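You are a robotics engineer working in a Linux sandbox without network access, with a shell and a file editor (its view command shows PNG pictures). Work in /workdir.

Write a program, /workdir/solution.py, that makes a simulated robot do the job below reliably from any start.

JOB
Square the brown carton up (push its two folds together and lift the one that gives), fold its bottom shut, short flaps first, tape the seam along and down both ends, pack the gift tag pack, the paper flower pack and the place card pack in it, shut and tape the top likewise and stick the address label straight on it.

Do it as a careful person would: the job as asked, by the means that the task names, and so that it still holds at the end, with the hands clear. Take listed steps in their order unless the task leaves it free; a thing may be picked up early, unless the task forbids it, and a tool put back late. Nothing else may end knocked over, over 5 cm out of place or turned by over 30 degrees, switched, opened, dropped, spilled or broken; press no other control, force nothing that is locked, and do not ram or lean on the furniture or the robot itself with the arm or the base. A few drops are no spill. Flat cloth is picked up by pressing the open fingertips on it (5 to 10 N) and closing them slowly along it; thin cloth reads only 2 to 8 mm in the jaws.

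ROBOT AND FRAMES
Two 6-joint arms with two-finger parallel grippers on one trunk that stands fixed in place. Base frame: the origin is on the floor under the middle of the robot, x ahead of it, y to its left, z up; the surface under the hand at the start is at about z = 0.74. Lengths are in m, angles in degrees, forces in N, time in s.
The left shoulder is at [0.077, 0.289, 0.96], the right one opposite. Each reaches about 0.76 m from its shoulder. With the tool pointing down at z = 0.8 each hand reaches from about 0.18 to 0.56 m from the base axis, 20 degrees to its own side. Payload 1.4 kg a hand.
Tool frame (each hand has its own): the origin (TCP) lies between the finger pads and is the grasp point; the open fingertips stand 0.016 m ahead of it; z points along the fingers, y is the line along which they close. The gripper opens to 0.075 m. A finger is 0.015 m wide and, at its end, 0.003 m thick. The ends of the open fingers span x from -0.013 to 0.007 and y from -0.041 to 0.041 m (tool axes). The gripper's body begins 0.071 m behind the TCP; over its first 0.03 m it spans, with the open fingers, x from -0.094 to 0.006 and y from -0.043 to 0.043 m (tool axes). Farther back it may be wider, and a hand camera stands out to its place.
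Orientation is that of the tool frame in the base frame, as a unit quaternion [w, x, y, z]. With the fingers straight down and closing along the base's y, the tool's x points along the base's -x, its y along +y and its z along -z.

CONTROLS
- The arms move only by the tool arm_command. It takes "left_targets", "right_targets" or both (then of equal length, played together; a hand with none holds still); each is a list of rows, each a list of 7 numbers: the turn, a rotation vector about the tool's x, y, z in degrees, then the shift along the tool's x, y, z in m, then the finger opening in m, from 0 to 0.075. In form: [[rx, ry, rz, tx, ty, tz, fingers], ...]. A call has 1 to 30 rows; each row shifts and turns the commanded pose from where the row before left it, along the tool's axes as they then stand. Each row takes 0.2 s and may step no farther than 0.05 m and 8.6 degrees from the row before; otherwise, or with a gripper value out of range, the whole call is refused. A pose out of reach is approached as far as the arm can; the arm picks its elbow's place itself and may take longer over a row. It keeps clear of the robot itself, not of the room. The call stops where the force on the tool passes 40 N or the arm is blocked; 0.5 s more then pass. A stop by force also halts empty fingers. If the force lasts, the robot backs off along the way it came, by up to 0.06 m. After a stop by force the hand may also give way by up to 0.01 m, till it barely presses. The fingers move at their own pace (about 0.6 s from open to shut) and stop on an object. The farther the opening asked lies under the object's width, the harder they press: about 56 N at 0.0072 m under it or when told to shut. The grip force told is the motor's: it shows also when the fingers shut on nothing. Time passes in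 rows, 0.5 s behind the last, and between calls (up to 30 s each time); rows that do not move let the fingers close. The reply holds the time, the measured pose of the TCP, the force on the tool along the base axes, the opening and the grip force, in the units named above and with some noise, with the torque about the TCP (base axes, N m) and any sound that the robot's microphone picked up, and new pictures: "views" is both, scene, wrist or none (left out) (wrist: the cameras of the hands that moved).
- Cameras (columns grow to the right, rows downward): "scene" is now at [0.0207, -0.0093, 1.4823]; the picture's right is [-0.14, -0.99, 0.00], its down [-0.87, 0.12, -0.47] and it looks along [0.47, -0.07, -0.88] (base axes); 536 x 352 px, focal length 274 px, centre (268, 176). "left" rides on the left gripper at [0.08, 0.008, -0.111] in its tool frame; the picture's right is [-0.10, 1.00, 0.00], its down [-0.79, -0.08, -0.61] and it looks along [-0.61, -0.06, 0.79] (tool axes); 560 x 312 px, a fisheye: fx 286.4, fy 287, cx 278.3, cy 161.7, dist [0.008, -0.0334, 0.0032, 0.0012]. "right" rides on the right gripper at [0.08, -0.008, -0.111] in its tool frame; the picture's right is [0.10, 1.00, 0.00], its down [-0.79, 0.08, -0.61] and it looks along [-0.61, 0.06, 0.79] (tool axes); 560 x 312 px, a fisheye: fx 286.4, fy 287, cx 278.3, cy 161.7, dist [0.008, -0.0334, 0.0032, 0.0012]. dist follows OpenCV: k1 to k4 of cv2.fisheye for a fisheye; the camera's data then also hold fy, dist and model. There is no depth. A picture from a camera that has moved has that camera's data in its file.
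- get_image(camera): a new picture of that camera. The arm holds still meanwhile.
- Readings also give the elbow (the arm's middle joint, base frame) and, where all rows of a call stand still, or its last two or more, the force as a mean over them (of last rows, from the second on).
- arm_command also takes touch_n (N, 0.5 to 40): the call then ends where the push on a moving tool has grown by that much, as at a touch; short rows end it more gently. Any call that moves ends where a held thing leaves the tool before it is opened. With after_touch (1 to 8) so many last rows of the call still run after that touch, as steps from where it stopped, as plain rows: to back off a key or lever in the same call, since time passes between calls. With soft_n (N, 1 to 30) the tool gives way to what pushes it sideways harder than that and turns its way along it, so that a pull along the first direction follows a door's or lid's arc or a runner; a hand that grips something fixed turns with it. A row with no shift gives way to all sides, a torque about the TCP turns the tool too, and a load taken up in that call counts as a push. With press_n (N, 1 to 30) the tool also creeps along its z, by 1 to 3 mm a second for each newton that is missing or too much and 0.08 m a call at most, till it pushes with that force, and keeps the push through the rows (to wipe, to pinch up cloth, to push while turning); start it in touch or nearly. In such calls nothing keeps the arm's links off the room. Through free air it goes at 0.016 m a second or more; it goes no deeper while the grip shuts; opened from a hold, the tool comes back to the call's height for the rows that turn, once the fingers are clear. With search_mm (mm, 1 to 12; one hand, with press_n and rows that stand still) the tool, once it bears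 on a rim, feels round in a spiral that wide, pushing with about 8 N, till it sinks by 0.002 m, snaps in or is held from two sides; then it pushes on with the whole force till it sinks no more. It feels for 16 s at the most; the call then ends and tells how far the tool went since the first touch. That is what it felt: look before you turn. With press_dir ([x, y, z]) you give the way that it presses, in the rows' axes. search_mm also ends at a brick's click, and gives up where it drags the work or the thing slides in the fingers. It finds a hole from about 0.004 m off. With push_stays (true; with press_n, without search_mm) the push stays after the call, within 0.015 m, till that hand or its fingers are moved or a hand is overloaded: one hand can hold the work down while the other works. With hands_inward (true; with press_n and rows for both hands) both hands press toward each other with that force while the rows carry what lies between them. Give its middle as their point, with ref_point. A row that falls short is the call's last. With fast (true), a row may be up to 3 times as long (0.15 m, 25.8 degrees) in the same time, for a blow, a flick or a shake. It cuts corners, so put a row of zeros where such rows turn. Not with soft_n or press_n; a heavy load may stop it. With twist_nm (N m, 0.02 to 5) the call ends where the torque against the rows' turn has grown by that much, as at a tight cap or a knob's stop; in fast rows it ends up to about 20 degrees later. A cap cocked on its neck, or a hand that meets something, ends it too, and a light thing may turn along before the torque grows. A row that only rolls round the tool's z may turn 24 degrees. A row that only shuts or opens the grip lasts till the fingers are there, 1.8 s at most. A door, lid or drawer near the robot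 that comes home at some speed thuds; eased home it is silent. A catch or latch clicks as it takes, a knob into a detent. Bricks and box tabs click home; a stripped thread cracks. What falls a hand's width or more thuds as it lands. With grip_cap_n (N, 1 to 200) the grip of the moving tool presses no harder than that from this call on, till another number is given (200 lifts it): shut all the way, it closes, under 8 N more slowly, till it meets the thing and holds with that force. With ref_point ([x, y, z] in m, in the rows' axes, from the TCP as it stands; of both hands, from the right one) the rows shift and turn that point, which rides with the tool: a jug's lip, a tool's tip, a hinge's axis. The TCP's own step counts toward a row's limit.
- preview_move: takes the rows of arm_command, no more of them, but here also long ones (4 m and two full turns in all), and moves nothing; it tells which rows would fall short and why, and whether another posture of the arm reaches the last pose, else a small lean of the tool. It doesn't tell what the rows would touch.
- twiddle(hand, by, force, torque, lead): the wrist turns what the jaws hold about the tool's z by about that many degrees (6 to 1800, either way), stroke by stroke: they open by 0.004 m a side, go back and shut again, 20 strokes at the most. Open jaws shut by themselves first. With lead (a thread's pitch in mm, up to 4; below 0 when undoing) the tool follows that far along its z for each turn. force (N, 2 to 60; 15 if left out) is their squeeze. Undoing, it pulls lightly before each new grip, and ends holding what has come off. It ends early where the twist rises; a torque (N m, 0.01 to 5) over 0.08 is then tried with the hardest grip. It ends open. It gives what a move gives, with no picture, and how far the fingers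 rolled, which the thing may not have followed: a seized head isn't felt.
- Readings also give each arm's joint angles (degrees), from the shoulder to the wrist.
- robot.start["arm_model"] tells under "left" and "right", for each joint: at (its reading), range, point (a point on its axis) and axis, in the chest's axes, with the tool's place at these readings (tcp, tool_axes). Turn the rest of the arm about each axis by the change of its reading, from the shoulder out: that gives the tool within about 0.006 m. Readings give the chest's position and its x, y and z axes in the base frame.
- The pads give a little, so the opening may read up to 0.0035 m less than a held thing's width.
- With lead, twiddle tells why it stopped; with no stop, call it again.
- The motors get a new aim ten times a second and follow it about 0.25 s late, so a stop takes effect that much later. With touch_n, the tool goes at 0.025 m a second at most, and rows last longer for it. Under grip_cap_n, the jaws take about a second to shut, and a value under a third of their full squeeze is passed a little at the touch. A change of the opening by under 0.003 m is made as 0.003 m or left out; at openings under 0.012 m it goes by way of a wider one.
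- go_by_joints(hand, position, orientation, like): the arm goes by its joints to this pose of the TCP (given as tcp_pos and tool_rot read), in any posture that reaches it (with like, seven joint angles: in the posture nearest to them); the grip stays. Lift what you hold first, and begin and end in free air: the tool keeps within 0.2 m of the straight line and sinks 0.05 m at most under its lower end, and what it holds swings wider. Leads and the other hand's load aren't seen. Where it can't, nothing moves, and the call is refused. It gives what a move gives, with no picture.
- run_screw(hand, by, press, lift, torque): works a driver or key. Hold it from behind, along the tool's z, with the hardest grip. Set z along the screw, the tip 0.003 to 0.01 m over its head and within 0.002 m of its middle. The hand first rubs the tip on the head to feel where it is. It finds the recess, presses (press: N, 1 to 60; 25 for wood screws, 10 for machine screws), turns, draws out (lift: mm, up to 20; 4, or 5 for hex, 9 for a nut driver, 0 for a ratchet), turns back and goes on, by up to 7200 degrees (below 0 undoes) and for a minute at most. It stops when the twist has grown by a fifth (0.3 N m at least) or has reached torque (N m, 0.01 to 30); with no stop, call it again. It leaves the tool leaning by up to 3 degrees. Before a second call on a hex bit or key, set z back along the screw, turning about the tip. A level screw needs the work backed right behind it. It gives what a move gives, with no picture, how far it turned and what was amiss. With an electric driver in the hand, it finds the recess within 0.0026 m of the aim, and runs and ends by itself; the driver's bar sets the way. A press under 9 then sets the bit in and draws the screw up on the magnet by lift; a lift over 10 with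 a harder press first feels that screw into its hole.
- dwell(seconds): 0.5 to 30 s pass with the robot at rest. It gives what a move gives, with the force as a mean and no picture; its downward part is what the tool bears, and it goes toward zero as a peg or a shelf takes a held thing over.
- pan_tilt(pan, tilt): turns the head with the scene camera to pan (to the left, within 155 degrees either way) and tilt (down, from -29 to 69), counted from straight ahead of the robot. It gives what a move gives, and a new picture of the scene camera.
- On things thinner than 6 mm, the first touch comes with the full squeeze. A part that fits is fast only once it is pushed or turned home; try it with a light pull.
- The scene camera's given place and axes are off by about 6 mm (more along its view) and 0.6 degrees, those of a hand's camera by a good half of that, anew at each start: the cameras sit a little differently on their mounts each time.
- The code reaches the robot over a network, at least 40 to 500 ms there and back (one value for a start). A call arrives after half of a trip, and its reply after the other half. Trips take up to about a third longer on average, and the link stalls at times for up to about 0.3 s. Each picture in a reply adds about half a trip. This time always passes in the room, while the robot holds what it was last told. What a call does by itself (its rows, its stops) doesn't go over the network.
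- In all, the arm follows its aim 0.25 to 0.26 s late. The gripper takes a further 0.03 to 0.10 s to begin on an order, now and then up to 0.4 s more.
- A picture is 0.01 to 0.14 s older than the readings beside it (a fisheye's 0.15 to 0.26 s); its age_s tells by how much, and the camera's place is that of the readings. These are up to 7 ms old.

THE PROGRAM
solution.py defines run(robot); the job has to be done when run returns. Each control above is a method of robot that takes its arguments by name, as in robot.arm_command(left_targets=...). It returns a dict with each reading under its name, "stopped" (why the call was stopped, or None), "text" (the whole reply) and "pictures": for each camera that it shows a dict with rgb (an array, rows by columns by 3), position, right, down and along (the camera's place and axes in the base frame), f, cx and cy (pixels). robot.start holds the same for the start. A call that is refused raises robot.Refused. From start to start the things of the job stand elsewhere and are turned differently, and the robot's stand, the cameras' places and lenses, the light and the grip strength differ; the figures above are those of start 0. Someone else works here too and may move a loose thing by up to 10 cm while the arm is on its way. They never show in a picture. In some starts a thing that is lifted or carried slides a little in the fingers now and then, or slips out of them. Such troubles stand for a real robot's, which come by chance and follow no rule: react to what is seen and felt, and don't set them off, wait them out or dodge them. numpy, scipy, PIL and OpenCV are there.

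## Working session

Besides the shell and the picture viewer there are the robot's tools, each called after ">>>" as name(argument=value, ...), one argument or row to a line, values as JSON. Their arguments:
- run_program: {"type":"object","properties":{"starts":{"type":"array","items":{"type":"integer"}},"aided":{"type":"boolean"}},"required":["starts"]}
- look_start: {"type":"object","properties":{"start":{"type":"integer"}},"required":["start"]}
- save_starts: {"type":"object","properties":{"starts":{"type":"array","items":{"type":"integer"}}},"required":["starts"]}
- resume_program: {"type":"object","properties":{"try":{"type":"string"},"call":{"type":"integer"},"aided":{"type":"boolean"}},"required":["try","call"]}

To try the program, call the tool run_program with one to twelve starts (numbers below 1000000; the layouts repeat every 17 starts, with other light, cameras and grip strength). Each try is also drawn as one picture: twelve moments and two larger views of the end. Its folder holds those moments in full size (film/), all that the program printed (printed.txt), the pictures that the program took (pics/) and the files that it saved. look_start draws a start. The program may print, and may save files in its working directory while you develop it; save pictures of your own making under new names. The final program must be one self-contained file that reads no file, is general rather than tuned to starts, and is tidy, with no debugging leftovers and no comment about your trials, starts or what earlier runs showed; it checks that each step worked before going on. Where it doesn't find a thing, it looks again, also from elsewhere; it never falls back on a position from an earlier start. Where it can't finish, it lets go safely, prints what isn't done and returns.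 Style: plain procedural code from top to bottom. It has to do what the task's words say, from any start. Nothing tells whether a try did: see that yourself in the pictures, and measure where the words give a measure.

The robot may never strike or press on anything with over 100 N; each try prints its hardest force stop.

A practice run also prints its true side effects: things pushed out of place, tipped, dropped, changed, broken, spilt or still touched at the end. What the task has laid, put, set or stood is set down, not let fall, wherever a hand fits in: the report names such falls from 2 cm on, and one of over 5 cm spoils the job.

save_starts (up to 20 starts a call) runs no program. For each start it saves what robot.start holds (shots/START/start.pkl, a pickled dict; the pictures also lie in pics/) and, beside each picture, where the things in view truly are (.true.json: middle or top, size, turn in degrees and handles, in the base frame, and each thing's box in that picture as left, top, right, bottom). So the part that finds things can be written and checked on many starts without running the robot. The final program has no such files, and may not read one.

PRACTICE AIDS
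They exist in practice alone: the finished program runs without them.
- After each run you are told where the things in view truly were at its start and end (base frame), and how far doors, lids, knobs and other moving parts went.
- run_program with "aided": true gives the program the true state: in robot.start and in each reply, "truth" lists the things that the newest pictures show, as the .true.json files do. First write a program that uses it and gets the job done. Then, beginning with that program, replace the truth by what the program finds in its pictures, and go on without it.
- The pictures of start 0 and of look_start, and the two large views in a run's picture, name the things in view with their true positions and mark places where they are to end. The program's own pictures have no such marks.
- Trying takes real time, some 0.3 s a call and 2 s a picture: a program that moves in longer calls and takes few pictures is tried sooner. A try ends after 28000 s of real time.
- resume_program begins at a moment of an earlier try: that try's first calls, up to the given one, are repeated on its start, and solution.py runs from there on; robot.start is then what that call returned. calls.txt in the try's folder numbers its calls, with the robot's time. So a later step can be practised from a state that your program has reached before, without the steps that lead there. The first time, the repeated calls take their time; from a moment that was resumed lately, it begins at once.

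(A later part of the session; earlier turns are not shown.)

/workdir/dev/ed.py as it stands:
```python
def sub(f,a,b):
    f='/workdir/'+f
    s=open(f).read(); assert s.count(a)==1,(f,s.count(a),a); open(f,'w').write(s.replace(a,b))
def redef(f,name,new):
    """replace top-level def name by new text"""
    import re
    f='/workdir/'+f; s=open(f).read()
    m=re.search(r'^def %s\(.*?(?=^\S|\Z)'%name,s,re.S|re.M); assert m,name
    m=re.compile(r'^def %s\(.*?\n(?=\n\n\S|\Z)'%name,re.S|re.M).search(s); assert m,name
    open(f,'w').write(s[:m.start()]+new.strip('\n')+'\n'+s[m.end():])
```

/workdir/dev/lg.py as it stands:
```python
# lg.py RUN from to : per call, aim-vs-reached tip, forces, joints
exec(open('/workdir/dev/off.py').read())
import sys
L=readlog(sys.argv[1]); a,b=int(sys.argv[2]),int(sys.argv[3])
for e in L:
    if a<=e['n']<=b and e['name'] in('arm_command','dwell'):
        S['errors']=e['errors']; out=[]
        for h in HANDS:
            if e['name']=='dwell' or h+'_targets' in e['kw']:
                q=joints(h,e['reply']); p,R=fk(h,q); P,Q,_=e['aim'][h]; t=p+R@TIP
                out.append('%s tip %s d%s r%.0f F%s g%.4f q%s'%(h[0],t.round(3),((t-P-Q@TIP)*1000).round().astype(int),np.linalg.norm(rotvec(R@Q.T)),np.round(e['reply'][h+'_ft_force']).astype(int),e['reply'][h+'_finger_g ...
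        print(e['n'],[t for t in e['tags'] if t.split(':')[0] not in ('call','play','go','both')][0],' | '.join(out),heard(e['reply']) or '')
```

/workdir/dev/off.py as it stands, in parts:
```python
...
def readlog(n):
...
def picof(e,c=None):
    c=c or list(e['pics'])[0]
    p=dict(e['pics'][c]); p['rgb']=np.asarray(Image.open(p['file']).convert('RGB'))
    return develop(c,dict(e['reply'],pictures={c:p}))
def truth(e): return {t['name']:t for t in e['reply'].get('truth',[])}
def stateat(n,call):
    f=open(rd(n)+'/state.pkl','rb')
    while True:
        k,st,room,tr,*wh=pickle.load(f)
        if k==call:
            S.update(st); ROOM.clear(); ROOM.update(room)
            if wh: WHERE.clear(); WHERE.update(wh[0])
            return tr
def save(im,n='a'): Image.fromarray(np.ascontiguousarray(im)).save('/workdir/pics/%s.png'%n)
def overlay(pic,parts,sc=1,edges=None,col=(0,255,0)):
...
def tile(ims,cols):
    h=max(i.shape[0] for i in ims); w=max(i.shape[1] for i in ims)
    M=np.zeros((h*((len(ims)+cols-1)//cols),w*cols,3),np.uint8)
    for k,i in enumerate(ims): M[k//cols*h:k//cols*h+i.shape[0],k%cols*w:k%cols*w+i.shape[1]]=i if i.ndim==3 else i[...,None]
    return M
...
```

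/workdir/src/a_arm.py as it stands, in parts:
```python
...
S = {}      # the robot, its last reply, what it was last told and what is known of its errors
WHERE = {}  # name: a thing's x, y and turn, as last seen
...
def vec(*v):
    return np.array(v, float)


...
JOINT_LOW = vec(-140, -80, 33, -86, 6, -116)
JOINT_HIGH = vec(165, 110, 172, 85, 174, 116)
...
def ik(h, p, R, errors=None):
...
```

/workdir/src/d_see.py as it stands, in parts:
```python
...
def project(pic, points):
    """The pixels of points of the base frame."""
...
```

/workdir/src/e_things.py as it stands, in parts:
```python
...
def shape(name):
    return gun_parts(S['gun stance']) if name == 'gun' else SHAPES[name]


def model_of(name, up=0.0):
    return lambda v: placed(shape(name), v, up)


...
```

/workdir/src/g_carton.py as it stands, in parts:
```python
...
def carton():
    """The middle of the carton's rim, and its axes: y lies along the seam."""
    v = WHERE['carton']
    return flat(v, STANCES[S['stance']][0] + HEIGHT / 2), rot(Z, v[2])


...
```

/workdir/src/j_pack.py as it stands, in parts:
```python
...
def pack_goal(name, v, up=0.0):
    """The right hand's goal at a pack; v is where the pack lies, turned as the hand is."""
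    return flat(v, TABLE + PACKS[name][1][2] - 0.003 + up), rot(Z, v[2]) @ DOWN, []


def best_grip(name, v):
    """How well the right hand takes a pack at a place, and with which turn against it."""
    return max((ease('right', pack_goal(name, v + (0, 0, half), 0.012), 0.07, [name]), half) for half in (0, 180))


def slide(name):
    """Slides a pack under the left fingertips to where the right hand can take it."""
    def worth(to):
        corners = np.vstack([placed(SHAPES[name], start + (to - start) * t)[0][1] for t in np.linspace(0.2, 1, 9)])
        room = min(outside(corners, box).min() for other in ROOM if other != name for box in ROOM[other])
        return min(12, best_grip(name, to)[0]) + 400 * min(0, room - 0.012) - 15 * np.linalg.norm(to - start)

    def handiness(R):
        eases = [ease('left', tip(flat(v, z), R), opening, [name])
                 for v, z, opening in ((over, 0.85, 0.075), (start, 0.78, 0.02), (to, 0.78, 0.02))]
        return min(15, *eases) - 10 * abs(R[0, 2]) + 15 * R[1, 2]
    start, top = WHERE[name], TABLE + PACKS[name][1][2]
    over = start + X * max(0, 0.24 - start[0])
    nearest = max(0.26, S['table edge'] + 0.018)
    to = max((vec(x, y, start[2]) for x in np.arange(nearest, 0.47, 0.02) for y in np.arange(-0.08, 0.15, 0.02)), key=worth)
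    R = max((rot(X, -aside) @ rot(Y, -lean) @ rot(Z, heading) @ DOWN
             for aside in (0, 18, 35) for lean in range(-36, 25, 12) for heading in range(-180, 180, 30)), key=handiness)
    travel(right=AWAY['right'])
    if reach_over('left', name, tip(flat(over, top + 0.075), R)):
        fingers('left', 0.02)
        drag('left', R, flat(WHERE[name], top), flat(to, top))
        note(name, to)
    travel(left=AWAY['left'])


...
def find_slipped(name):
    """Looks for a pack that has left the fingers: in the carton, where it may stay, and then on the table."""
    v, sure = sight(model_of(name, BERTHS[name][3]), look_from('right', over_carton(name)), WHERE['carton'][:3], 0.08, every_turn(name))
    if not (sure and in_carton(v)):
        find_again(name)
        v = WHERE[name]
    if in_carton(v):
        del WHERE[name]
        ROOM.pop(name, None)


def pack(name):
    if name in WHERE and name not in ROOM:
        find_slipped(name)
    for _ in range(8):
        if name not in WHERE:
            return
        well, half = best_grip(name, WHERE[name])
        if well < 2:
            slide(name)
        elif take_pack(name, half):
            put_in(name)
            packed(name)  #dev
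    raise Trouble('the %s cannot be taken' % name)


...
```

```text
Trouble in taping one half of the top: stopped in row 7 (right hand): the held thing left the tool; the commanded pose is now the measured one
   at #420 t812 [('tape_right_half', 1655), ('lay_strip', 1618), ('roll', 1588), ('after_stop', 311)]
#428 insist (8, 0.68) [-1 -5] -0 sh-0 [ 41 -21   0]
tape [-100   46   48] #481 tapi thud #499 turn tape [-100   32   50] #532 tapi label 0.00 label 0.88 #561 stic #561  [-26.   5.   2.] -174.0 0 [0.834, 0.836] carton -84.0 []
#573 putt #577 taki The job is done.

start 111: the program ran to its end; ended at 885 s after 460 calls; force stops 0; side effects: none; picture: runs/100_start111/film.png
truly, at the start (base frame, m): gift tag pack middle [0.366, -0.004, 0.752], turned -171.0 degrees; brown carton inside top [0.464, -0.175, 0.818], turned -118.0 degrees; paper flower pack middle [0.404, 0.136, 0.757], turned -117.0 degrees; place card pack middle [0.512, 0.03, 0.755], turned -94.0 degrees; address label middle [0.621, 0.046, 0.815], turned -59.0 degrees; brown carton back bottom flap middle [0.355, -0.287, 0.751], turned to 0.0 degrees (shut 90.0, open 0.0); brown carton front bottom flap middle [0.425, -0.154, 0.742], turned to 0.0 degrees (shut 90.0, open 0.0); brown carton left bottom flap middle [0.445, -0.125, 0.748], turned to 0.0 degrees (shut 90.0, open 0.0); brown carton right bottom flap middle [0.342, -0.32, 0.744], turned to -0.0 degrees (shut 90.0, open 0.0); brown carton back wall middle [0.429, -0.326, 0.751], turned to 178.0 degrees (shut 90.0, open 0.0); brown carton left wall middle [0.515, -0.162, 0.748], turned to 2.0 degrees (shut 90.0, open 0.0); brown carton back top flap middle [0.503, -0.365, 0.751], turned to 0.0 degrees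 (shut 90.0, open 0.0); brown carton front top flap middle [0.573, -0.232, 0.742], turned to 0.0 degrees (shut 90.0, open 0.0); brown carton left top flap middle [0.586, -0.199, 0.748], turned to 0.0 degrees (shut 90.0, open 0.0); label feeder middle [0.649, 0.063, 0.777], turned -59.0 degrees
truly, at the end (base frame, m): brown carton middle [0.509, -0.159, 0.787], turned -85.0 degrees; brown carton inside top [0.432, -0.166, 0.748], turned -85.0 degrees; address label middle [0.401, -0.165, 0.835], turned -174.0 degrees; brown carton right wall middle [0.442, -0.279, 0.787], turned to 89.0 degrees (shut 90.0, open 0.0); brown carton right top flap middle [0.438, -0.241, 0.829], turned to 90.4 degrees (shut 90.0, open 0.0)
truly, parts that move: brown carton back bottom flap turns from 90 (shut) to 0 (open) degrees: 0 at the start, -32.1 to 90.4 on the way, 90 at the end; brown carton front bottom flap turns from 90 (shut) to 0 (open) degrees: 0 at the start, -22.6 to 90.4 on the way, 90.2 at the end; brown carton left bottom flap turns from 90 (shut) to 0 (open) degrees: 0 at the start, 0 to 151.6 on the way, 89.8 at the end; brown carton right bottom flap turns from 90 (shut) to 0 (open) degrees: -0 at the start, -0 to 153.1 on the way, 89.9 at the end; brown carton back wall turns from 90 (shut) to 0 (open) degrees: 178 at the start, 45 to 178 on the way, 91 at the end; brown carton left wall turns from 90 (shut) to 0 (open) degrees: 2 at the start, 2 to 135 on the way, 89 at the end; brown carton back top flap turns from 90 (shut) to 0 (open) degrees: 0 at the start, -34.4 to 90.4 on the way, 90.3 at the end; brown carton front top flap turns from 90 (shut) to 0 (open) degrees: 0 at the start, -23.3 to 90.4 on the way, 90.3 at the end
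#41 find #41 find #53 layi #73 easi #87 squa  [ 2 -3] 0 sh2 [ 45 -22  -7]
#100 stan  [ 2 -2] 0 sh1 [ 44 -17  -1]
depth 0.053 height 0.003 #128 fold 
#158 tapi #176 turn #206 tapi #225 tipp  [ 3 -2] 0 sh-1 [ 41 -23   0]
#238 stan  [4 1] 1 sh-1 [ 42 -22   1]
#254 spre set -2 seen [38.  3.] -90 (0.81, np.float64(0.52)) [37, 2, 19] 90.0 0 #267 pack 
set -2 seen [-27.  -0.] -90 (0.94, np.float64(0.76)) [-27, 2, 24] 89.0 0 #290 pack 
set -2 seen [-24.  -2.] 0 (0.58, np.float64(0.81)) [-25, 1, 56] 179.0 0 #313 pack 
#317 look depth 0.050 height 0.003 #337 fold 
#367 tapi #385 turn #415 tapi label 0.00 label 0.95 #444 stic #444  [-32.   7.   2.] -174.0 0 [0.834, 0.835] carton -85.0 []
#456 putt #460 taki The job is done.

start 112: the program ran to its end; ended at 1147 s after 486 calls; force stops 0; side effects: none; picture: runs/100_start112/film.png
truly, at the start (base frame, m): brown carton middle [0.458, -0.274, 0.742], turned -79.0 degrees; gift tag pack middle [0.345, -0.056, 0.752], turned -29.0 degrees; brown carton inside top [0.419, -0.282, 0.818], turned -79.0 degrees; paper flower pack middle [0.305, 0.096, 0.757], turned 27.0 degrees; place card pack middle [0.433, 0.087, 0.755], turned -105.0 degrees; address label middle [0.572, 0.095, 0.815], turned -84.0 degrees; brown carton left bottom flap middle [0.373, -0.255, 0.748], turned to 0.0 degrees (shut 90.0, open 0.0); brown carton front bottom flap middle [0.375, -0.29, 0.742], turned to 0.0 degrees (shut 90.0, open 0.0); brown carton left wall middle [0.451, -0.24, 0.748], turned to 2.0 degrees (shut 90.0, open 0.0); brown carton back bottom flap middle [0.404, -0.437, 0.751], turned to 0.0 degrees (shut 90.0, open 0.0); brown carton left top flap middle [0.529, -0.224, 0.748], turned to 0.0 degrees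 (shut 90.0, open 0.0); brown carton back wall middle [0.486, -0.421, 0.751], turned to 178.0 degrees (shut 90.0, open 0.0); brown carton front top flap middle [0.54, -0.258, 0.742], turned to 0.0 degrees (shut 90.0, open 0.0); brown carton back top flap middle [0.569, -0.405, 0.751], turned to 0.0 degrees (shut 90.0, open 0.0)
truly, at the end (base frame, m): brown carton middle [0.503, -0.167, 0.787], turned -90.0 degrees; brown carton inside top [0.426, -0.167, 0.748], turned -90.0 degrees; address label middle [0.398, -0.166, 0.836], turned -180.0 degrees; brown carton right wall middle [0.426, -0.282, 0.787], turned to 87.4 degrees (shut 90.0, open 0.0); brown carton right top flap middle [0.425, -0.244, 0.829], turned to 90.1 degrees (shut 90.0, open 0.0)
truly, parts that move: brown carton left bottom flap turns from 90 (shut) to 0 (open) degrees: 0 at the start, 0 to 152.2 on the way, 89.7 at the end; brown carton front bottom flap turns from 90 (shut) to 0 (open) degrees: 0 at the start, -25.4 to 90.3 on the way, 90.2 at the end; brown carton left wall turns from 90 (shut) to 0 (open) degrees: 2 at the start, 2 to 135 on the way, 87.4 at the end; brown carton back bottom flap turns from 90 (shut) to 0 (open) degrees: 0 at the start, -27.6 to 90.3 on the way, 90 at the end; brown carton left top flap turns from 90 (shut) to 0 (open) degrees: 0 at the start, -45 to 150.4 on the way, 90 at the end; brown carton back wall turns from 90 (shut) to 0 (open) degrees: 178 at the start, 45 to 178 on the way, 92.6 at the end; brown carton front top flap turns from 90 (shut) to 0 (open) degrees: 0 at the start, -21.6 to 90.3 on the way, 90.2 at the end; brown carton back top flap turns from 90 (shut) to 0 (open) degrees: 0 at the start, -29.4 to 90.3 on the way, 90.2 at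 the end
#41 find #41 find #53 layi #73 easi #87 squa  [ 1 -1] -1 sh2 [ 45 -31   2]
#100 stan  [3 0] -0 sh-0 [ 45 -24   0]
depth 0.053 height 0.001 #129 fold 
tape [-4 -1  2] #162 tapi #180 turn tape [-6 -6 -2] #213 tapi #232 tipp  [0 3] -1 sh-3 [ 43 -26  -2]
#245 stan  [1 3] -0 sh-3 [ 44 -26   0]
has_moved True ('carton', 0.28, 0.39)
#272 spre set -0 seen [40.  3.] -90 (0.86, np.float64(0.56)) [40, 0, 19] 90.0 0 #296 pack 
#300 paper  err [-4  0] 0.6 [0.8  0.74] [ 0.311  0.008 26.615]
set -0 seen [-27.   4.] -90 (0.8, np.float64(0.73)) [-27, 2, 24] -90.0 0 #313 pack 
set -1 seen [-24.   3.] 0 (0.64, np.float64(0.92)) [-21, 2, 56] 180.0 0 #336 pack 
#340 look depth 0.053 height 0.001 #360 fold 
#390 tapi #408 turn tape [-100   40   44] #441 tapi label 0.00 label 0.91 #470 stic #470  [-28.   5.   3.] -180.0 0 [0.835, 0.837] carton -90.0 []
#482 putt #486 taki The job is done.

start 114: the program ran to its end; ended at 1000 s after 538 calls; force stops 1, the hardest at 40 N; side effects: none; picture: runs/100_start114/film.png
truly, at the start (base frame, m): brown carton middle [0.435, -0.229, 0.742], turned -81.0 degrees; gift tag pack middle [0.375, -0.003, 0.752], turned -114.0 degrees; brown carton inside top [0.396, -0.235, 0.818], turned -81.0 degrees; paper flower pack middle [0.361, 0.122, 0.757], turned -82.0 degrees; place card pack middle [0.498, 0.031, 0.755], turned 55.0 degrees; address label middle [0.627, 0.054, 0.815], turned -67.0 degrees; brown carton left bottom flap middle [0.351, -0.207, 0.748], turned to 0.0 degrees (shut 90.0, open 0.0); brown carton front bottom flap middle [0.352, -0.242, 0.742], turned to 0.0 degrees (shut 90.0, open 0.0); brown carton left wall middle [0.43, -0.194, 0.748], turned to 2.0 degrees (shut 90.0, open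 0.0); brown carton back bottom flap middle [0.376, -0.39, 0.751], turned to 0.0 degrees (shut 90.0, open 0.0); brown carton left top flap middle [0.509, -0.182, 0.748], turned to 0.0 degrees (shut 90.0, open 0.0); brown carton front top flap middle [0.518, -0.216, 0.742], turned to 0.0 degrees (shut 90.0, open 0.0); brown carton back wall middle [0.459, -0.377, 0.751], turned to 178.0 degrees (shut 90.0, open 0.0); brown carton back top flap middle [0.542, -0.364, 0.751], turned to 0.0 degrees (shut 90.0, open 0.0)
truly, at the end (base frame, m): brown carton middle [0.51, -0.185, 0.787], turned -87.0 degrees; address label middle [0.405, -0.202, 0.835], turned -177.0 degrees; brown carton right wall middle [0.439, -0.303, 0.787], turned to 88.2 degrees (shut 90.0, open 0.0); brown carton right top flap middle [0.436, -0.265, 0.829], turned to 90.2 degrees (shut 90.0, open 0.0); blue tape gun middle [0.499, -0.565, 0.769], turned 7.0 degrees; brown carton back wall middle [0.356, -0.197, 0.787], turned to 91.8 degrees (shut 90.0, open 0.0)
truly, parts that move: brown carton left bottom flap turns from 90 (shut) to 0 (open) degrees: 0 at the start, 0 to 151.9 on the way, 89.8 at the end; brown carton front bottom flap turns from 90 (shut) to 0 (open) degrees: 0 at the start, -25.5 to 90.3 on the way, 90.2 at the end; brown carton left wall turns from 90 (shut) to 0 (open) degrees: 2 at the start, 2 to 135 on the way, 88.2 at the end; brown carton back bottom flap turns from 90 (shut) to 0 (open) degrees: 0 at the start, -47.6 to 90.4 on the way, 90 at the end; brown carton left top flap turns from 90 (shut) to 0 (open) degrees: 0 at the start, -52 to 151.1 on the way, 90.1 at the end; brown carton front top flap turns from 90 (shut) to 0 (open) degrees: 0 at the start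, -22.1 to 90.3 on the way, 90.3 at the end; brown carton back wall turns from 90 (shut) to 0 (open) degrees: 178 at the start, 45 to 178 on the way, 91.8 at the end; brown carton back top flap turns from 90 (shut) to 0 (open) degrees: 0 at the start, -34.3 to 90.3 on the way, 90.3 at the end
#41 find #41 find flat 0 #44 gun err [41 -3] 0.3 [0.76 0.32] [ 0.569 -0.579  7.268]
Trouble in laying the tape gun ready: stopped in row 1 (right hand): the force on the tool passed its limit at 40 N (the readings are from after the stop); the commanded pose is now the measured one
   at #48 t77 [('park_gun', 1564), ('move_gun', 1559), ('carry_gun', 1550), ('take_gun', 1432)]
B#71 layi #83 easi #97 squa  [7 3] 1 sh2 [ 45 -25  10]
#110 stan  [6 0] 0 sh2 [ 44 -20   0]
depth 0.051 height 0.003 #145 fold 
BBtape [13 28 32] #179 tapi #197 turn BBB#233 tapi #242 push_round (16, 0.45) [0 1] 1 sh-2 [ 44 -21   2]
#256 tip_over (10, 0.62) [6 4] 0 sh-2 [ 48 -25   0]
#256 tipp  [6 4] 0 sh-2 [ 48 -25   0]
#256 stan  [6 4] 0 sh-2 [ 48 -25   0]
has_moved True ('carton', 0.3, 0.37)
#293 spread_short_flaps (5, 0.48) [4 2] 0 sh-2 [ 43 -25  -1]
#293 spre #305 gift t err [-2 18] 0.5 [0.84 1.  ] [ 0.375 -0.053 66.54 ]
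set -1 seen [50. -6.] -91 (0.87, np.float64(0.52)) [41, -12, 18] 89.0 3 #328 pack 
set -0 seen [-15.  -2.] -92 (0.88, np.float64(0.77)) [-26, -6, 24] 89.0 0 #351 pack 
set -1 seen [-10.   2.] -1 (0.62, np.float64(0.7)) [-16, -10, 56] -1.0 0 #374 pack 
#378 look depth 0.051 height 0.003 #398 fold 
BB#432 tapi #459 turn BB#493 tapi label 0.00 label 0.99 #522 stic #522  [-33. -10.   2.] -177.0 0 [0.834, 0.836] carton -87.0 []
#534 putt #538 taki The job is done.

start 115: the program ran to its end; ended at 1243 s after 594 calls; force stops 0; side effects: none; picture: runs/100_start115/film.png
truly, at the start (base frame, m): brown carton middle [0.512, -0.057, 0.742], turned -77.0 degrees; gift tag pack middle [0.389, 0.114, 0.752], turned -101.0 degrees; brown carton inside top [0.473, -0.066, 0.818], turned -77.0 degrees; paper flower pack middle [0.394, 0.259, 0.757], turned 97.0 degrees; place card pack middle [0.504, 0.214, 0.755], turned 158.0 degrees; address label middle [0.648, 0.21, 0.815], turned -107.0 degrees; brown carton left bottom flap middle [0.426, -0.041, 0.748], turned to 0.0 degrees (shut 90.0, open 0.0); brown carton front bottom flap middle [0.43, -0.076, 0.742], turned to 0.0 degrees (shut 90.0, open 0.0); brown carton back bottom flap middle [0.464, -0.222, 0.751], turned to 0.0 degrees (shut 90.0, open 0.0); brown carton left wall middle [0.504, -0.023, 0.748], turned to 2.0 degrees (shut 90.0, open 0.0); brown carton back wall middle [0.546, -0.203, 0.751], turned to 178.0 degrees (shut 90.0, open 0.0); brown carton left top flap middle [0.582, -0.005, 0.748], turned to 0.0 degrees (shut 90.0, open 0.0); brown carton front top flap middle [0.594, -0.038, 0.742], turned to 0.0 degrees (shut 90.0, open 0.0); brown carton back top flap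 middle [0.627, -0.184, 0.751], turned to 0.0 degrees (shut 90.0, open 0.0); blue tape gun middle [0.511, -0.389, 0.769], turned 7.0 degrees; label feeder middle [0.679, 0.2, 0.777], turned -107.0 degrees
truly, at the end (base frame, m): brown carton middle [0.338, -0.209, 0.787], turned 90.0 degrees; gift tag pack middle [0.377, 0.061, 0.752], turned -100.0 degrees; paper flower pack middle [0.394, 0.259, 0.757], turned 97.0 degrees; place card pack middle [0.504, 0.214, 0.755], turned 158.0 degrees; address label middle [0.648, 0.21, 0.815], turned -107.0 degrees; brown carton left top flap middle [0.416, -0.335, 0.864], turned to -22.2 degrees (shut 90.0, open 0.0); blue tape gun middle [0.41, -0.538, 0.769], turned 36.0 degrees; brown carton front top flap middle [0.333, -0.209, 0.871], turned to -8.5 degrees (shut 90.0, open 0.0); brown carton left wall middle [0.416, -0.32, 0.787], turned to 89.3 degrees (shut 90.0, open 0.0); brown carton left bottom flap middle [0.415, -0.282, 0.746], turned to 90.0 degrees (shut 90.0, open 0.0)
truly, parts that move: brown carton left bottom flap turns from 90 (shut) to 0 (open) degrees: 0 at the start, 0 to 151.5 on the way, 90 at the end; brown carton front bottom flap turns from 90 (shut) to 0 (open) degrees: 0 at the start, -21.5 to 90.4 on the way, 90.3 at the end; brown carton back bottom flap turns from 90 (shut) to 0 (open) degrees: 0 at the start, -32.2 to 90.4 on the way, 90.1 at the end; brown carton left wall turns from 90 (shut) to 0 (open) degrees: 2 at the start, 2 to 135 on the way, 89.3 at the end; brown carton back wall turns from 90 (shut) to 0 (open) degrees: 178 at the start, 45 to 178 on the way, 90.7 at the end; brown carton left top flap turns from 90 (shut) to 0 (open) degrees: 0 at the start, -45.2 to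 0 on the way, -22.2 at the end; brown carton front top flap turns from 90 (shut) to 0 (open) degrees: 0 at the start, -21.9 to 2.9 on the way, -8.5 at the end; brown carton back top flap turns from 90 (shut) to 0 (open) degrees: 0 at the start, -33.2 to 15.5 on the way, -15 at the end
#41 find #41 find #53 layi #73 easi #87 squa  [ 3 -1] 0 sh2 [ 45 -19   5]
#100 stan  [ 4 -1] 0 sh1 [ 43 -17  -1]
depth 0.052 height 0.002 #128 fold 
#158 tapi #176 turn #206 tapi #216 tipp  [ 3 -1] 1 sh-1 [ 40 -21   2]
#229 stan  [ 4 -1] 0 sh-1 [ 42 -21   0]
#245 spre Trouble in packing the gift tag pack: the gift tag pack cannot be taken
   at #325 t683 [('pack', 1899)]
Trouble in packing the gift tag pack: the gift tag pack cannot be taken
   at #413 t866 [('pack', 1899)]
Trouble in packing the gift tag pack: the gift tag pack cannot be taken
   at #502 t1051 [('pack', 1899)]
Trouble in packing the gift tag pack: the gift tag pack cannot be taken
   at #590 t1237 [('pack', 1899)]
#594 taki Not done: packing the gift tag pack; packing the paper flower pack; packing the place card pack; looking the packed carton over; folding the top shut; taping one half of the top; turning the carton round for the top; taping the other half of the top; sticking the label on; putting the tape gun back.

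start 116: the program ran to its end; ended at 947 s after 480 calls; force stops 0; side effects: none; picture: runs/100_start116/film.png
truly, at the start (base frame, m): brown carton middle [0.453, -0.186, 0.742], turned -78.0 degrees; gift tag pack middle [0.315, -0.049, 0.752], turned -176.0 degrees; brown carton inside top [0.414, -0.195, 0.818], turned -78.0 degrees; paper flower pack middle [0.328, 0.126, 0.757], turned -53.0 degrees; place card pack middle [0.436, 0.097, 0.755], turned -104.0 degrees; address label middle [0.532, 0.058, 0.815], turned -79.0 degrees; brown carton front bottom flap middle [0.371, -0.204, 0.742], turned to 0.0 degrees (shut 90.0, open 0.0); brown carton back bottom flap middle [0.402, -0.35, 0.751], turned to 0.0 degrees (shut 90.0, open 0.0); brown carton left bottom flap middle [0.367, -0.169, 0.748], turned to 0.0 degrees (shut 90.0, open 0.0); brown carton back wall middle [0.484, -0.333, 0.751], turned to 178.0 degrees (shut 90.0, open 0.0); brown carton left wall middle [0.446, -0.152, 0.748], turned to 2.0 degrees (shut 90.0, open 0.0); brown carton front top flap middle [0.535, -0.169, 0.742], turned to 0.0 degrees (shut 90.0, open 0.0); brown carton left top flap middle [0.524, -0.135, 0.748], turned to 0.0 degrees (shut 90.0, open 0.0); brown carton back top flap middle [0.566, -0.316, 0.751], turned to 0.0 degrees (shut 90.0, open 0.0); blue tape gun middle [0.447, -0.57, 0.769], turned 0.0 degrees
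truly, at the end (base frame, m): address label middle [0.39, -0.112, 0.835], turned 173.0 degrees; blue tape gun middle [0.443, -0.57, 0.769], turned 0.0 degrees
truly, parts that move: brown carton front bottom flap turns from 90 (shut) to 0 (open) degrees: 0 at the start, -23 to 90.4 on the way, 90.2 at the end; brown carton back bottom flap turns from 90 (shut) to 0 (open) degrees: 0 at the start, -28.2 to 90.4 on the way, 90 at the end; brown carton left bottom flap turns from 90 (shut) to 0 (open) degrees: 0 at the start, 0 to 152.1 on the way, 89.8 at the end; brown carton back wall turns from 90 (shut) to 0 (open) degrees: 178 at the start, 45 to 178 on the way, 91.1 at the end; brown carton left wall turns from 90 (shut) to 0 (open) degrees: 2 at the start, 2 to 135 on the way, 88.9 at the end; brown carton front top flap turns from 90 (shut) to 0 (open) degrees: 0 at the start, -22.3 to 90.3 on the way, 90.3 at the end; brown carton left top flap turns from 90 (shut) to 0 (open) degrees: 0 at the start, -44.9 to 149.9 on the way, 90 at the end; brown carton back top flap turns from 90 (shut) to 0 (open) degrees: 0 at the start, -27.6 to 90.4 on the way, 90.1 at the end
#41 find #41 find #53 layi #73 easi #87 squa  [ 2 -3] -0 sh2 [ 44 -21   5]
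#100 stan  [2 0] 0 sh1 [ 43 -22  -1]
depth 0.052 height 0.001 #128 fold 
#158 tapi #185 turn tape [ 9 10 12] #218 tapi #228 tipp  [1 2] 1 sh-1 [ 43 -26  -2]
#241 stan  [ 3 -1] -0 sh-1 [ 43 -26   0]
has_moved True ('carton', 0.27, 0.36)
#268 spre #280 gift t err [2 2] 0.1 [0.79 0.63] [ 0.404 -0.059  6.086]
set 4 seen [41. -3.] -89 (0.85, np.float64(0.49)) [38, -4, 19] 90.0 0 #293 pack 
set 4 seen [-29.   3.] -89 (0.93, np.float64(0.71)) [-30, 1, 23] -90.0 3 #306 pack 
set 5 seen [-25.  -3.] 0 (0.65, np.float64(0.75)) [-27, -4, 54] 180.0 3 #329 pack 
#333 look depth 0.048 height 0.003 #353 fold 
#383 tapi #401 turn #431 tapi label 0.00 label 0.96 #464 stic #464  [-35.  -5.   2.] 173.0 0 [0.835, 0.835] carton -97.0 []
#476 putt #480 taki The job is done.

start 117: the program ran to its end; ended at 1224 s after 592 calls; force stops 0; side effects: none; picture: runs/100_start117/film.png
truly, at the start (base frame, m): brown carton middle [0.317, -0.05, 0.742], turned -90.0 degrees; gift tag pack middle [0.215, 0.121, 0.752], turned 43.0 degrees; brown carton inside top [0.277, -0.05, 0.818], turned -90.0 degrees; paper flower pack middle [0.201, 0.261, 0.757], turned -1.0 degrees; place card pack middle [0.339, 0.147, 0.755], turned 9.0 degrees; address label middle [0.444, 0.2, 0.815], turned -90.0 degrees; label feeder middle [0.477, 0.2, 0.777], turned -90.0 degrees; brown carton left bottom flap middle [0.237, -0.015, 0.748], turned to 0.0 degrees (shut 90.0, open 0.0); brown carton left wall middle [0.317, -0.015, 0.748], turned to 2.0 degrees (shut 90.0, open 0.0); brown carton front bottom flap middle [0.233, -0.05, 0.742], turned to 0.0 degrees (shut 90.0, open 0.0); brown carton left top flap middle [0.397, -0.015, 0.748], turned to 0.0 degrees (shut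 90.0, open 0.0); brown carton front top flap middle [0.401, -0.05, 0.742], turned to 0.0 degrees (shut 90.0, open 0.0); brown carton back bottom flap middle [0.233, -0.2, 0.751], turned to 0.0 degrees (shut 90.0, open 0.0); brown carton back wall middle [0.317, -0.2, 0.751], turned to 178.0 degrees (shut 90.0, open 0.0); brown carton back top flap middle [0.401, -0.2, 0.751], turned to 0.0 degrees (shut 90.0, open 0.0); carton leaflet middle [0.677, -0.1, 0.873], turned -90.0 degrees
truly, at the end (base frame, m): brown carton middle [0.496, -0.163, 0.787], turned -87.0 degrees; brown carton inside top [0.42, -0.167, 0.748], turned -87.0 degrees; address label middle [0.389, -0.173, 0.835], turned -176.0 degrees; blue tape gun middle [0.353, -0.419, 0.769], turned 0.0 degrees; brown carton right wall middle [0.425, -0.281, 0.787], turned to 87.4 degrees (shut 90.0, open 0.0); brown carton right top flap middle [0.422, -0.243, 0.829], turned to 90.7 degrees (shut 90.0, open 0.0)
truly, parts that move: brown carton left bottom flap turns from 90 (shut) to 0 (open) degrees: 0 at the start, 0 to 153.9 on the way, 89.8 at the end; brown carton left wall turns from 90 (shut) to 0 (open) degrees: 2 at the start, 2 to 135 on the way, 87.4 at the end; brown carton front bottom flap turns from 90 (shut) to 0 (open) degrees: 0 at the start, -21 to 90.4 on the way, 90.2 at the end; brown carton left top flap turns from 90 (shut) to 0 (open) degrees: 0 at the start, -51.9 to 152.7 on the way, 91.3 at the end; brown carton front top flap turns from 90 (shut) to 0 (open) degrees: 0 at the start, -22.3 to 90.4 on the way, 90.3 at the end; brown carton back bottom flap turns from 90 (shut) to 0 (open) degrees: 0 at the start, -34 to 90.3 on the way, 90 at the end; brown carton back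 wall turns from 90 (shut) to 0 (open) degrees: 178 at the start, 45 to 178 on the way, 92.6 at the end; brown carton back top flap turns from 90 (shut) to 0 (open) degrees: 0 at the start, -33.2 to 90.4 on the way, 90.2 at the end
#41 find #41 find #53 layi #73 easi #87 squa  [ 4 -5] -0 sh2 [ 41 -19  -1]
#100 stan  [ 4 -3] 1 sh-2 [ 43 -16   0]
depth 0.051 height 0.003 #128 fold 
#158 tapi #176 push_round (10, 0.64) [ 4 -3] -0 sh-3 [ 45 -16  70]
#185 turn tape [ 3  6 33] tape [ 3 46 51] tape [ 0 35 44] tape [ 0 54 59] #299 tapi #322 tipp  [5 0] 0 sh-3 [ 37 -21  -4]
#344 stan  [ 5 -8] 0 sh-3 [ 41 -21   1]
has_moved True ('carton', 0.26, 0.3)
#371 spre set -0 seen [36. -7.] -90 (0.87, np.float64(0.49)) [32, -1, 19] -90.0 0 #394 pack 
set -0 seen [-27.  -4.] -89 (0.84, np.float64(0.71)) [-32, 1, 23] -89.0 3 #417 pack 
#421 place  err [2 0] 0.7 [0.68 0.55] [ 0.385  0.118 30.703]
set -0 seen [-22.  -1.] 3 (0.61, np.float64(0.81)) [-27, 1, 55] 2.0 3 #445 pack 
#449 look depth 0.051 height 0.003 #469 fold 
#499 tapi #517 turn #547 tapi label 0.00 label 0.96 #576 stic #576  [-35.   2.   2.] -176.0 0 [0.835, 0.835] carton -87.0 []
#588 putt #592 taki The job is done.
```

```bash
cd /workdir; python3 dev/lg.py 100_start115 245 290 | cut -c1-170; cat > /tmp/p1.py <<'EOF'
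exec(open('/workdir/dev/off.py').read())
import sys
r=sys.argv[1]; a,b=int(sys.argv[2]),int(sys.argv[3]); name=sys.argv[4]
L=readlog(r); ims=[]
for e in L:
    if a<=e['n']<=b and e['pics']:
        t=truth(e).get(name)
        tg=[t.split(':')[0] for t in e['tags'] if t.split(':')[0] not in ('call','play','go','both','look','look_from')][:3]
        stateat(r,e['n']); pic=picof(e)
        im=overlay(pic,model_of(name)(WHERE[name]),1)
        cv2.putText(im,str(e['n']),(5,20),0,0.7,(255,0,0),2); ims.append(im)
        print(e['n'],pic['camera'],tg[:3],WHERE[name].round(3),t and (t['centre'],t['yaw'],t['tilt']),S.get('seen'))
save(tile(ims[:9],3))
EOF
python3 /tmp/p1.py 100_start115 246 290 'gift tag pack'
```

```text
246 travel:424 r tip [ 0.153 -0.538  0.983] d[-193 -203   41] r132 F[0 2 0] g0.0750 q[ 5 94 81] 
247 travel:424 l tip [0.393 0.108 0.837] d[  48  191 -105] r66 F[-4  2 -1] g0.0750 q[28 98 51] 
248 fingers:392 l tip [0.393 0.108 0.838] d[-2 -3 -1] r1 F[-1  1  0] g0.0750 q[28 98 51] 
250 fingers:392 l tip [0.393 0.11  0.837] d[-2 -2 -2] r0 F[0 0 0] g0.0204 q[28 98 52] 
251 drag:440 l tip [0.391 0.113 0.774] d[ 0 -2 -2] r0 F[ 0 -1  0] g0.0204 q[ 34 105  39] 
252 drag:441 l tip [0.389 0.113 0.761] d[-2 -2 -3] r1 F[0 0 8] g0.0204 q[ 36 106  37] 
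253 drag:442 l tip [0.377 0.058 0.762] d[-1 -2 -2] r1 F[0 4 8] g0.0206 q[40 98 40] 
254 drag:443 l tip [0.379 0.059 0.812] d[ 1 -1 -2] r0 F[ 0  0 -2] g0.0204 q[35 93 50] 
255 travel:424 l tip [0.148 0.54  0.981] d[-230  480  167] r170 F[ 1  1 -1] g0.0204 q[ 5 94 78] 
256 travel:424 r tip [ 0.153 -0.538  0.983] d[ 3  2 -1] r0 F[0 0 0] g0.0750 q[ 5 94 82] 
257 travel:424 l tip [0.378 0.059 0.836] d[ 228 -481 -148] r170 F[-2  1  0] g0.0748 q[33 91 54] 
258 fingers:392 l tip [0.378 0.059 0.836] d[ 0 -1 -3] r0 F[-1  2  0] g0.0748 q[33 91 54] 
260 fingers:392 l tip [0.378 0.058 0.836] d[ 0 -2 -3] r0 F[ 1 -1  0] g0.0197 q[33 91 54] 
261 drag:440 l tip [0.381 0.061 0.774] d[ 1 -1 -2] r0 F[0 0 1] g0.0197 q[39 96 42] 
262 drag:441 l tip [0.378 0.06  0.761] d[-1 -2 -3] r0 F[-2  2  8] g0.0197 q[40 97 40] 
263 drag:442 l tip [0.377 0.058 0.761] d[-1 -2 -3] r1 F[2 2 8] g0.0197 q[40 98 40] 
264 drag:443 l tip [0.378 0.06  0.811] d[ 0  0 -3] r0 F[-2  3  0] g0.0197 q[34 94 49] 
265 travel:424 l tip [0.148 0.539 0.982] d[-230  479  168] r170 F[1 2 2] g0.0197 q[ 5 95 78] 
266 travel:424 r tip [ 0.153 -0.538  0.983] d[ 3  2 -1] r0 F[0 0 0] g0.0750 q[ 6 94 82] 
267 travel:424 l tip [0.378 0.057 0.84 ] d[ 228 -483 -144] r170 F[-4  4  2] g0.0748 q[32 90 55] 
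268 fingers:392 l tip [0.378 0.057 0.84 ] d[ 0 -3  1] r0 F[-2  0  0] g0.0748 q[32 90 55] 
270 fingers:392 l tip [0.378 0.056 0.839] d[ 0 -4  0] r0 F[-1  0  0] g0.0202 q[33 90 55] 
271 drag:440 l tip [0.379 0.06  0.774] d[ 0 -2 -2] r0 F[ 0 -1  2] g0.0202 q[39 96 43] 
272 drag:441 l tip [0.378 0.058 0.761] d[-1 -3 -3] r0 F[ 2 -1 10] g0.0199 q[40 97 41] 
273 drag:442 l tip [0.377 0.056 0.761] d[-1 -4 -3] r1 F[-2  5 12] g0.0199 q[40 97 41] 
274 drag:443 l tip [0.377 0.057 0.812] d[-1 -3 -2] r0 F[-1  1  0] g0.0202 q[35 93 50] 
275 travel:424 l tip [0.149 0.538 0.982] d[-230  478  168] r170 F[1 2 1] g0.0202 q[ 5 95 78] 
276 travel:424 r tip [ 0.153 -0.538  0.983] d[ 3  2 -1] r0 F[0 0 0] g0.0750 q[ 6 94 82] 
277 travel:424 l tip [0.375 0.058 0.84 ] d[ 225 -482 -144] r170 F[ 2 -1  1] g0.0750 q[32 91 55] 
278 fingers:392 l tip [0.375 0.057 0.84 ] d[-4 -3  1] r0 F[-1  2  0] g0.0750 q[32 91 55] 
280 fingers:392 l tip [0.375 0.058 0.839] d[-3 -2  0] r0 F[1 0 0] g0.0195 q[32 91 55] 
281 drag:440 l tip [0.38  0.06  0.776] d[ 1 -2  0] r0 F[0 0 1] g0.0195 q[39 96 43] 
282 drag:441 l tip [0.378 0.059 0.761] d[-1 -3 -3] r0 F[-2  2 12] g0.0195 q[40 97 40] 
283 drag:442 l tip [0.377 0.057 0.761] d[-1 -3 -3] r0 F[ 3  1 12] g0.0195 q[40 97 40] 
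284 drag:443 l tip [0.376 0.057 0.812] d[-2 -3 -2] r0 F[-1  2  0] g0.0195 q[35 93 50] 
285 travel:424 l tip [0.148 0.536 0.979] d[-230  476  165] r170 F[ 1  3 -1] g0.0195 q[ 4 95 78] 
286 travel:424 r tip [ 0.153 -0.538  0.983] d[ 3  2 -1] r0 F[0 0 0] g0.0750 q[ 6 94 82] 
287 travel:424 l tip [0.38  0.058 0.84 ] d[ 230 -482 -144] r170 F[-4  3  0] g0.0748 q[33 90 55] 
288 fingers:392 l tip [0.379 0.058 0.84 ] d[ 1 -2  1] r0 F[-2  2  1] g0.0748 q[33 90 55] 
290 fingers:392 l tip [0.379 0.058 0.84 ] d[ 1 -2  1] r0 F[0 0 0] g0.0204 q[33 90 55] 
249 left ['reach_over', 'reach_over', 'slide'] [ 0.391  0.115 79.36 ] ([0.389, 0.114, 0.752], -101.0, 0) ('thing', 0.72, np.float64(0.92))
259 left ['reach_over', 'reach_over', 'slide'] [ 0.38   0.062 79.51 ] ([0.377, 0.062, 0.752], -101.0, 0) ('thing', 0.81, np.float64(1.0))
269 left ['reach_over', 'reach_over', 'slide'] [ 0.379  0.062 79.568] ([0.377, 0.062, 0.752], -101.0, 0) ('thing', 0.83, np.float64(1.0))
279 left ['reach_over', 'reach_over', 'slide'] [ 0.379  0.062 79.523] ([0.377, 0.062, 0.752], -101.0, 0) ('thing', 0.82, np.float64(1.0))
289 left ['reach_over', 'reach_over', 'slide'] [ 0.378  0.061 79.481] ([0.377, 0.061, 0.752], -101.0, 0) ('thing', 0.82, np.float64(1.0))
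```

View /workdir/pics/a.png

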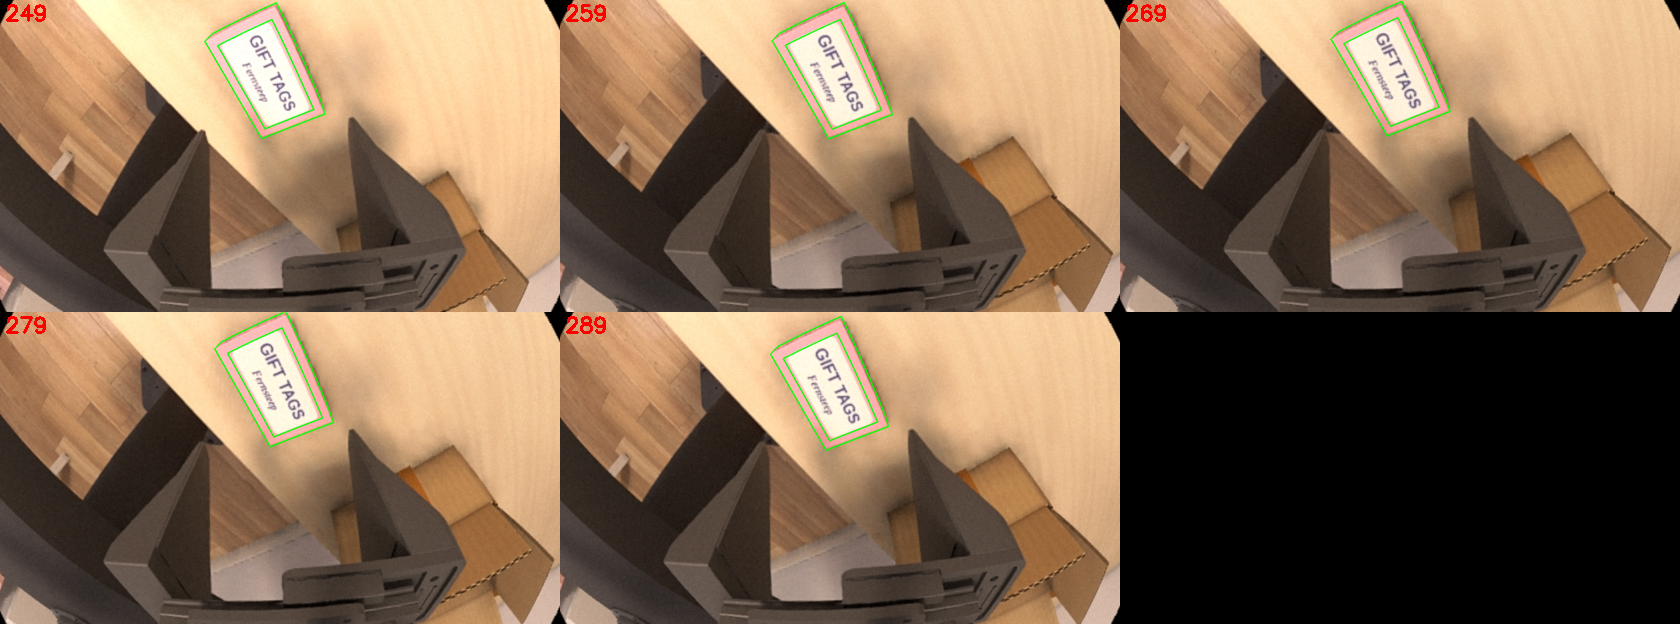

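```bash
cd /workdir; cat > /tmp/p2.py <<'EOF'
exec(open('/workdir/dev/off.py').read())
r='100_start115'; stateat(r,256); name='gift tag pack'
print(S['table edge'],WHERE['carton'].round(2),S['errors']['right'].round(1))
for yaw in (79,60,100,20):
    print(yaw)
    for x in np.arange(0.34,0.47,0.02):
        row=[]
        for y in np.arange(-0.04,0.15,0.02):
            v=vec(x,y,yaw); e,half=best_grip(name,v); q=ik('right',*pack_goal(name,v+(0,0,half),0.012)[:2])
            m=np.minimum(q-JOINT_LOW,JOINT_HIGH-q)
            row.append('%4.0f%s'%(e,'J%d'%(m.argmin()+1) if m.min()<=e+1e-6 else 'r '))
        print('%.2f'%x,*row)
EOF
python3 /tmp/p2.py
```

```text
0.3601800509588009 [  0.42  -0.21   0.56   0.88 -11.4  -11.33 -23.54 -23.56] [-0.2  0.4  0.2 -1.8 -1.5 -2.1 -5.2 -3.5  1.  -0.  -0.8]
79
0.34  -19r   -19r    -3r     0r     7r    21J3    9J3  -20J3  -30J3  -39J3
0.36  -21r   -20r   -20r   -20r    -2r    13J3   -5J3  -26J3  -36J3  -41J6
0.38   -7r   -15r   -27J6  -22r    -2r     0J3  -24J3  -33J3  -37J6  -39J6
0.40   -7r   -15r   -25J6  -22r    -2r   -22J3  -31J3  -34J6  -36J6  -37J6
0.42   -7r   -15r   -23J6  -23r   -22J3  -29J6  -31J6  -32J6  -34J6  -35J6
0.44   -7r   -15r   -22J6  -22J3  -26J6  -28J6  -29J6  -31J6  -32J6  -34J6
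0.46   -7r    -1J3  -20J6  -22J6  -24J6  -26J6  -28J6  -29J6  -31J6  -37J3
60
0.34    3r     9r    19r    22r    22r    18J3    5J3  -22J3  -31J3  -41J3
0.36  -12r    -9r     7r     9r    20r     9J3  -19J3  -29J3  -38J3  -47J3
0.38  -28r   -13r   -13r    -9r     9r    -8J3  -27J3  -35J3  -45J3  -54J3
0.40   -8r   -25r   -27r   -12r    -5J3  -25J3  -34J3  -43J3  -52J3  -58J6
0.42   -7r   -25r   -27r    -6J3  -25J3  -33J3  -42J3  -50J3  -54J6  -56J6
0.44   -7r   -25r    -9J3  -26J3  -33J3  -41J3  -49J3  -51J6  -53J6  -54J6
0.46   -7r   -20J3  -27J3  -34J3  -42J3  -47J6  -48J6  -50J6  -51J6  -53J6
100
0.34   -3J6   -6J6   -8J6  -10J6   -2r    18r    16J3    0J3  -19J6  -20J6
0.36   -1J6   -4J6   -6J6   -8J6   -3r    17r     7J3  -15J6  -17J6  -18J6
0.38   -7r    -2J6   -4J6   -6J6   -3r    10J3  -10J3  -13J6  -15J6  -16J6
0.40   -7r    -0J6   -3J6   -5J6   -3r    -4J3  -10J6  -12J6  -13J6  -17J3
0.42   -7r   -14r    -1J6   -3J6   -1J3   -7J6   -9J6  -10J6  -12J3  -27J3
0.44   -7r   -14r   -27r    -0J3   -4J6   -5J6   -7J6  -14J3  -27J3  -35J3
0.46   -7r   -14r    -2J3   -0J6   -2J6   -4J6  -20J3  -28J3  -35J3  -43J3
20
0.34  -11r    -1r    18r    22r    22r    22J4   11J3   -8J3  -23J6  -21J6
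0.36  -11r    -1r    17r    22r    22r    13J3   -3J3  -25J3  -25J6  -23J6
0.38  -11r    -1r    17r    22r    13J3   -1J3  -24J3  -28J6  -27J6  -25J6
0.40  -11r    -1r    17r    12J3   -1J3  -24J3  -31J6  -30J6  -28J6  -27J6
0.42  -14r    -4r    10J3   -4J3  -24J3  -32J3  -33J6  -32J6  -30J6  -29J6
0.44  -26r    -6r   -12J3  -26J3  -33J3  -36J6  -35J6  -33J6  -32J6  -31J6
0.46   -0J3  -21J3  -28J3  -35J3  -40J6  -38J6  -36J6  -35J6  -34J6  -36J3
```

```bash
cd /workdir; cat > /tmp/e4.py <<'EOF'
exec(open('/workdir/dev/ed.py').read())
sub('src/j_pack.py','''    for _ in range(8):
        if name not in WHERE:
            return
        well, half = best_grip(name, WHERE[name])
        if well < 2:
''','''    for needed in (2, 2, -1, -4, -7, -7, -7, -7):
        if name not in WHERE:
            return
        well, half = best_grip(name, WHERE[name])
        if well < needed:
''')
sub('src/j_pack.py','np.arange(-0.08, 0.15, 0.02)','np.arange(-0.08, 0.15, 0.01)')
EOF
python3 /tmp/e4.py; cat > /tmp/t1.py <<'EOF'
exec(open('/workdir/dev/off.py').read())
import sys
r=sys.argv[1]; a,b=int(sys.argv[2]),int(sys.argv[3])
L=readlog(r); ims=[]
for e in L:
    if a<=e['n']<=b and 'right' in e['pics'] and any('half_is' in t for t in e['tags']):
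        stateat(r,e['n']); pic=picof(e); rim,W=carton()
        c=project(pic,(rim+W@vec(0,-0.114,-0.02))[None])[0]
        im=cv2.resize(pic['rgb'],None,fx=3,fy=3,interpolation=cv2.INTER_CUBIC).copy()
        top, wall = np.outer(np.linspace(0.01, -0.105, 12), Y) + Z * 0.003, np.outer(np.linspace(-0.008, -0.04, 5), Z) - Y * 0.114
        for p in project(pic,rim+np.vstack([top,wall])@W.T): cv2.circle(im,tuple(((p+0.5)*3).astype(int).tolist()),2,(0,255,0),-1)
        x,y=(c*3).astype(int); x=np.clip(x,250,im.shape[1]-250); y=np.clip(y,200,im.shape[0]-200)
        im=im[y-200:y+200,x-250:x+250].copy()
        cv2.putText(im,str(e['n']),(5,20),0,0.7,(255,0,0),2); ims.append(im)
save(tile(ims[:9],3))
EOF
python3 /tmp/t1.py 100_start117 129 300
```

```text
(no output)
```

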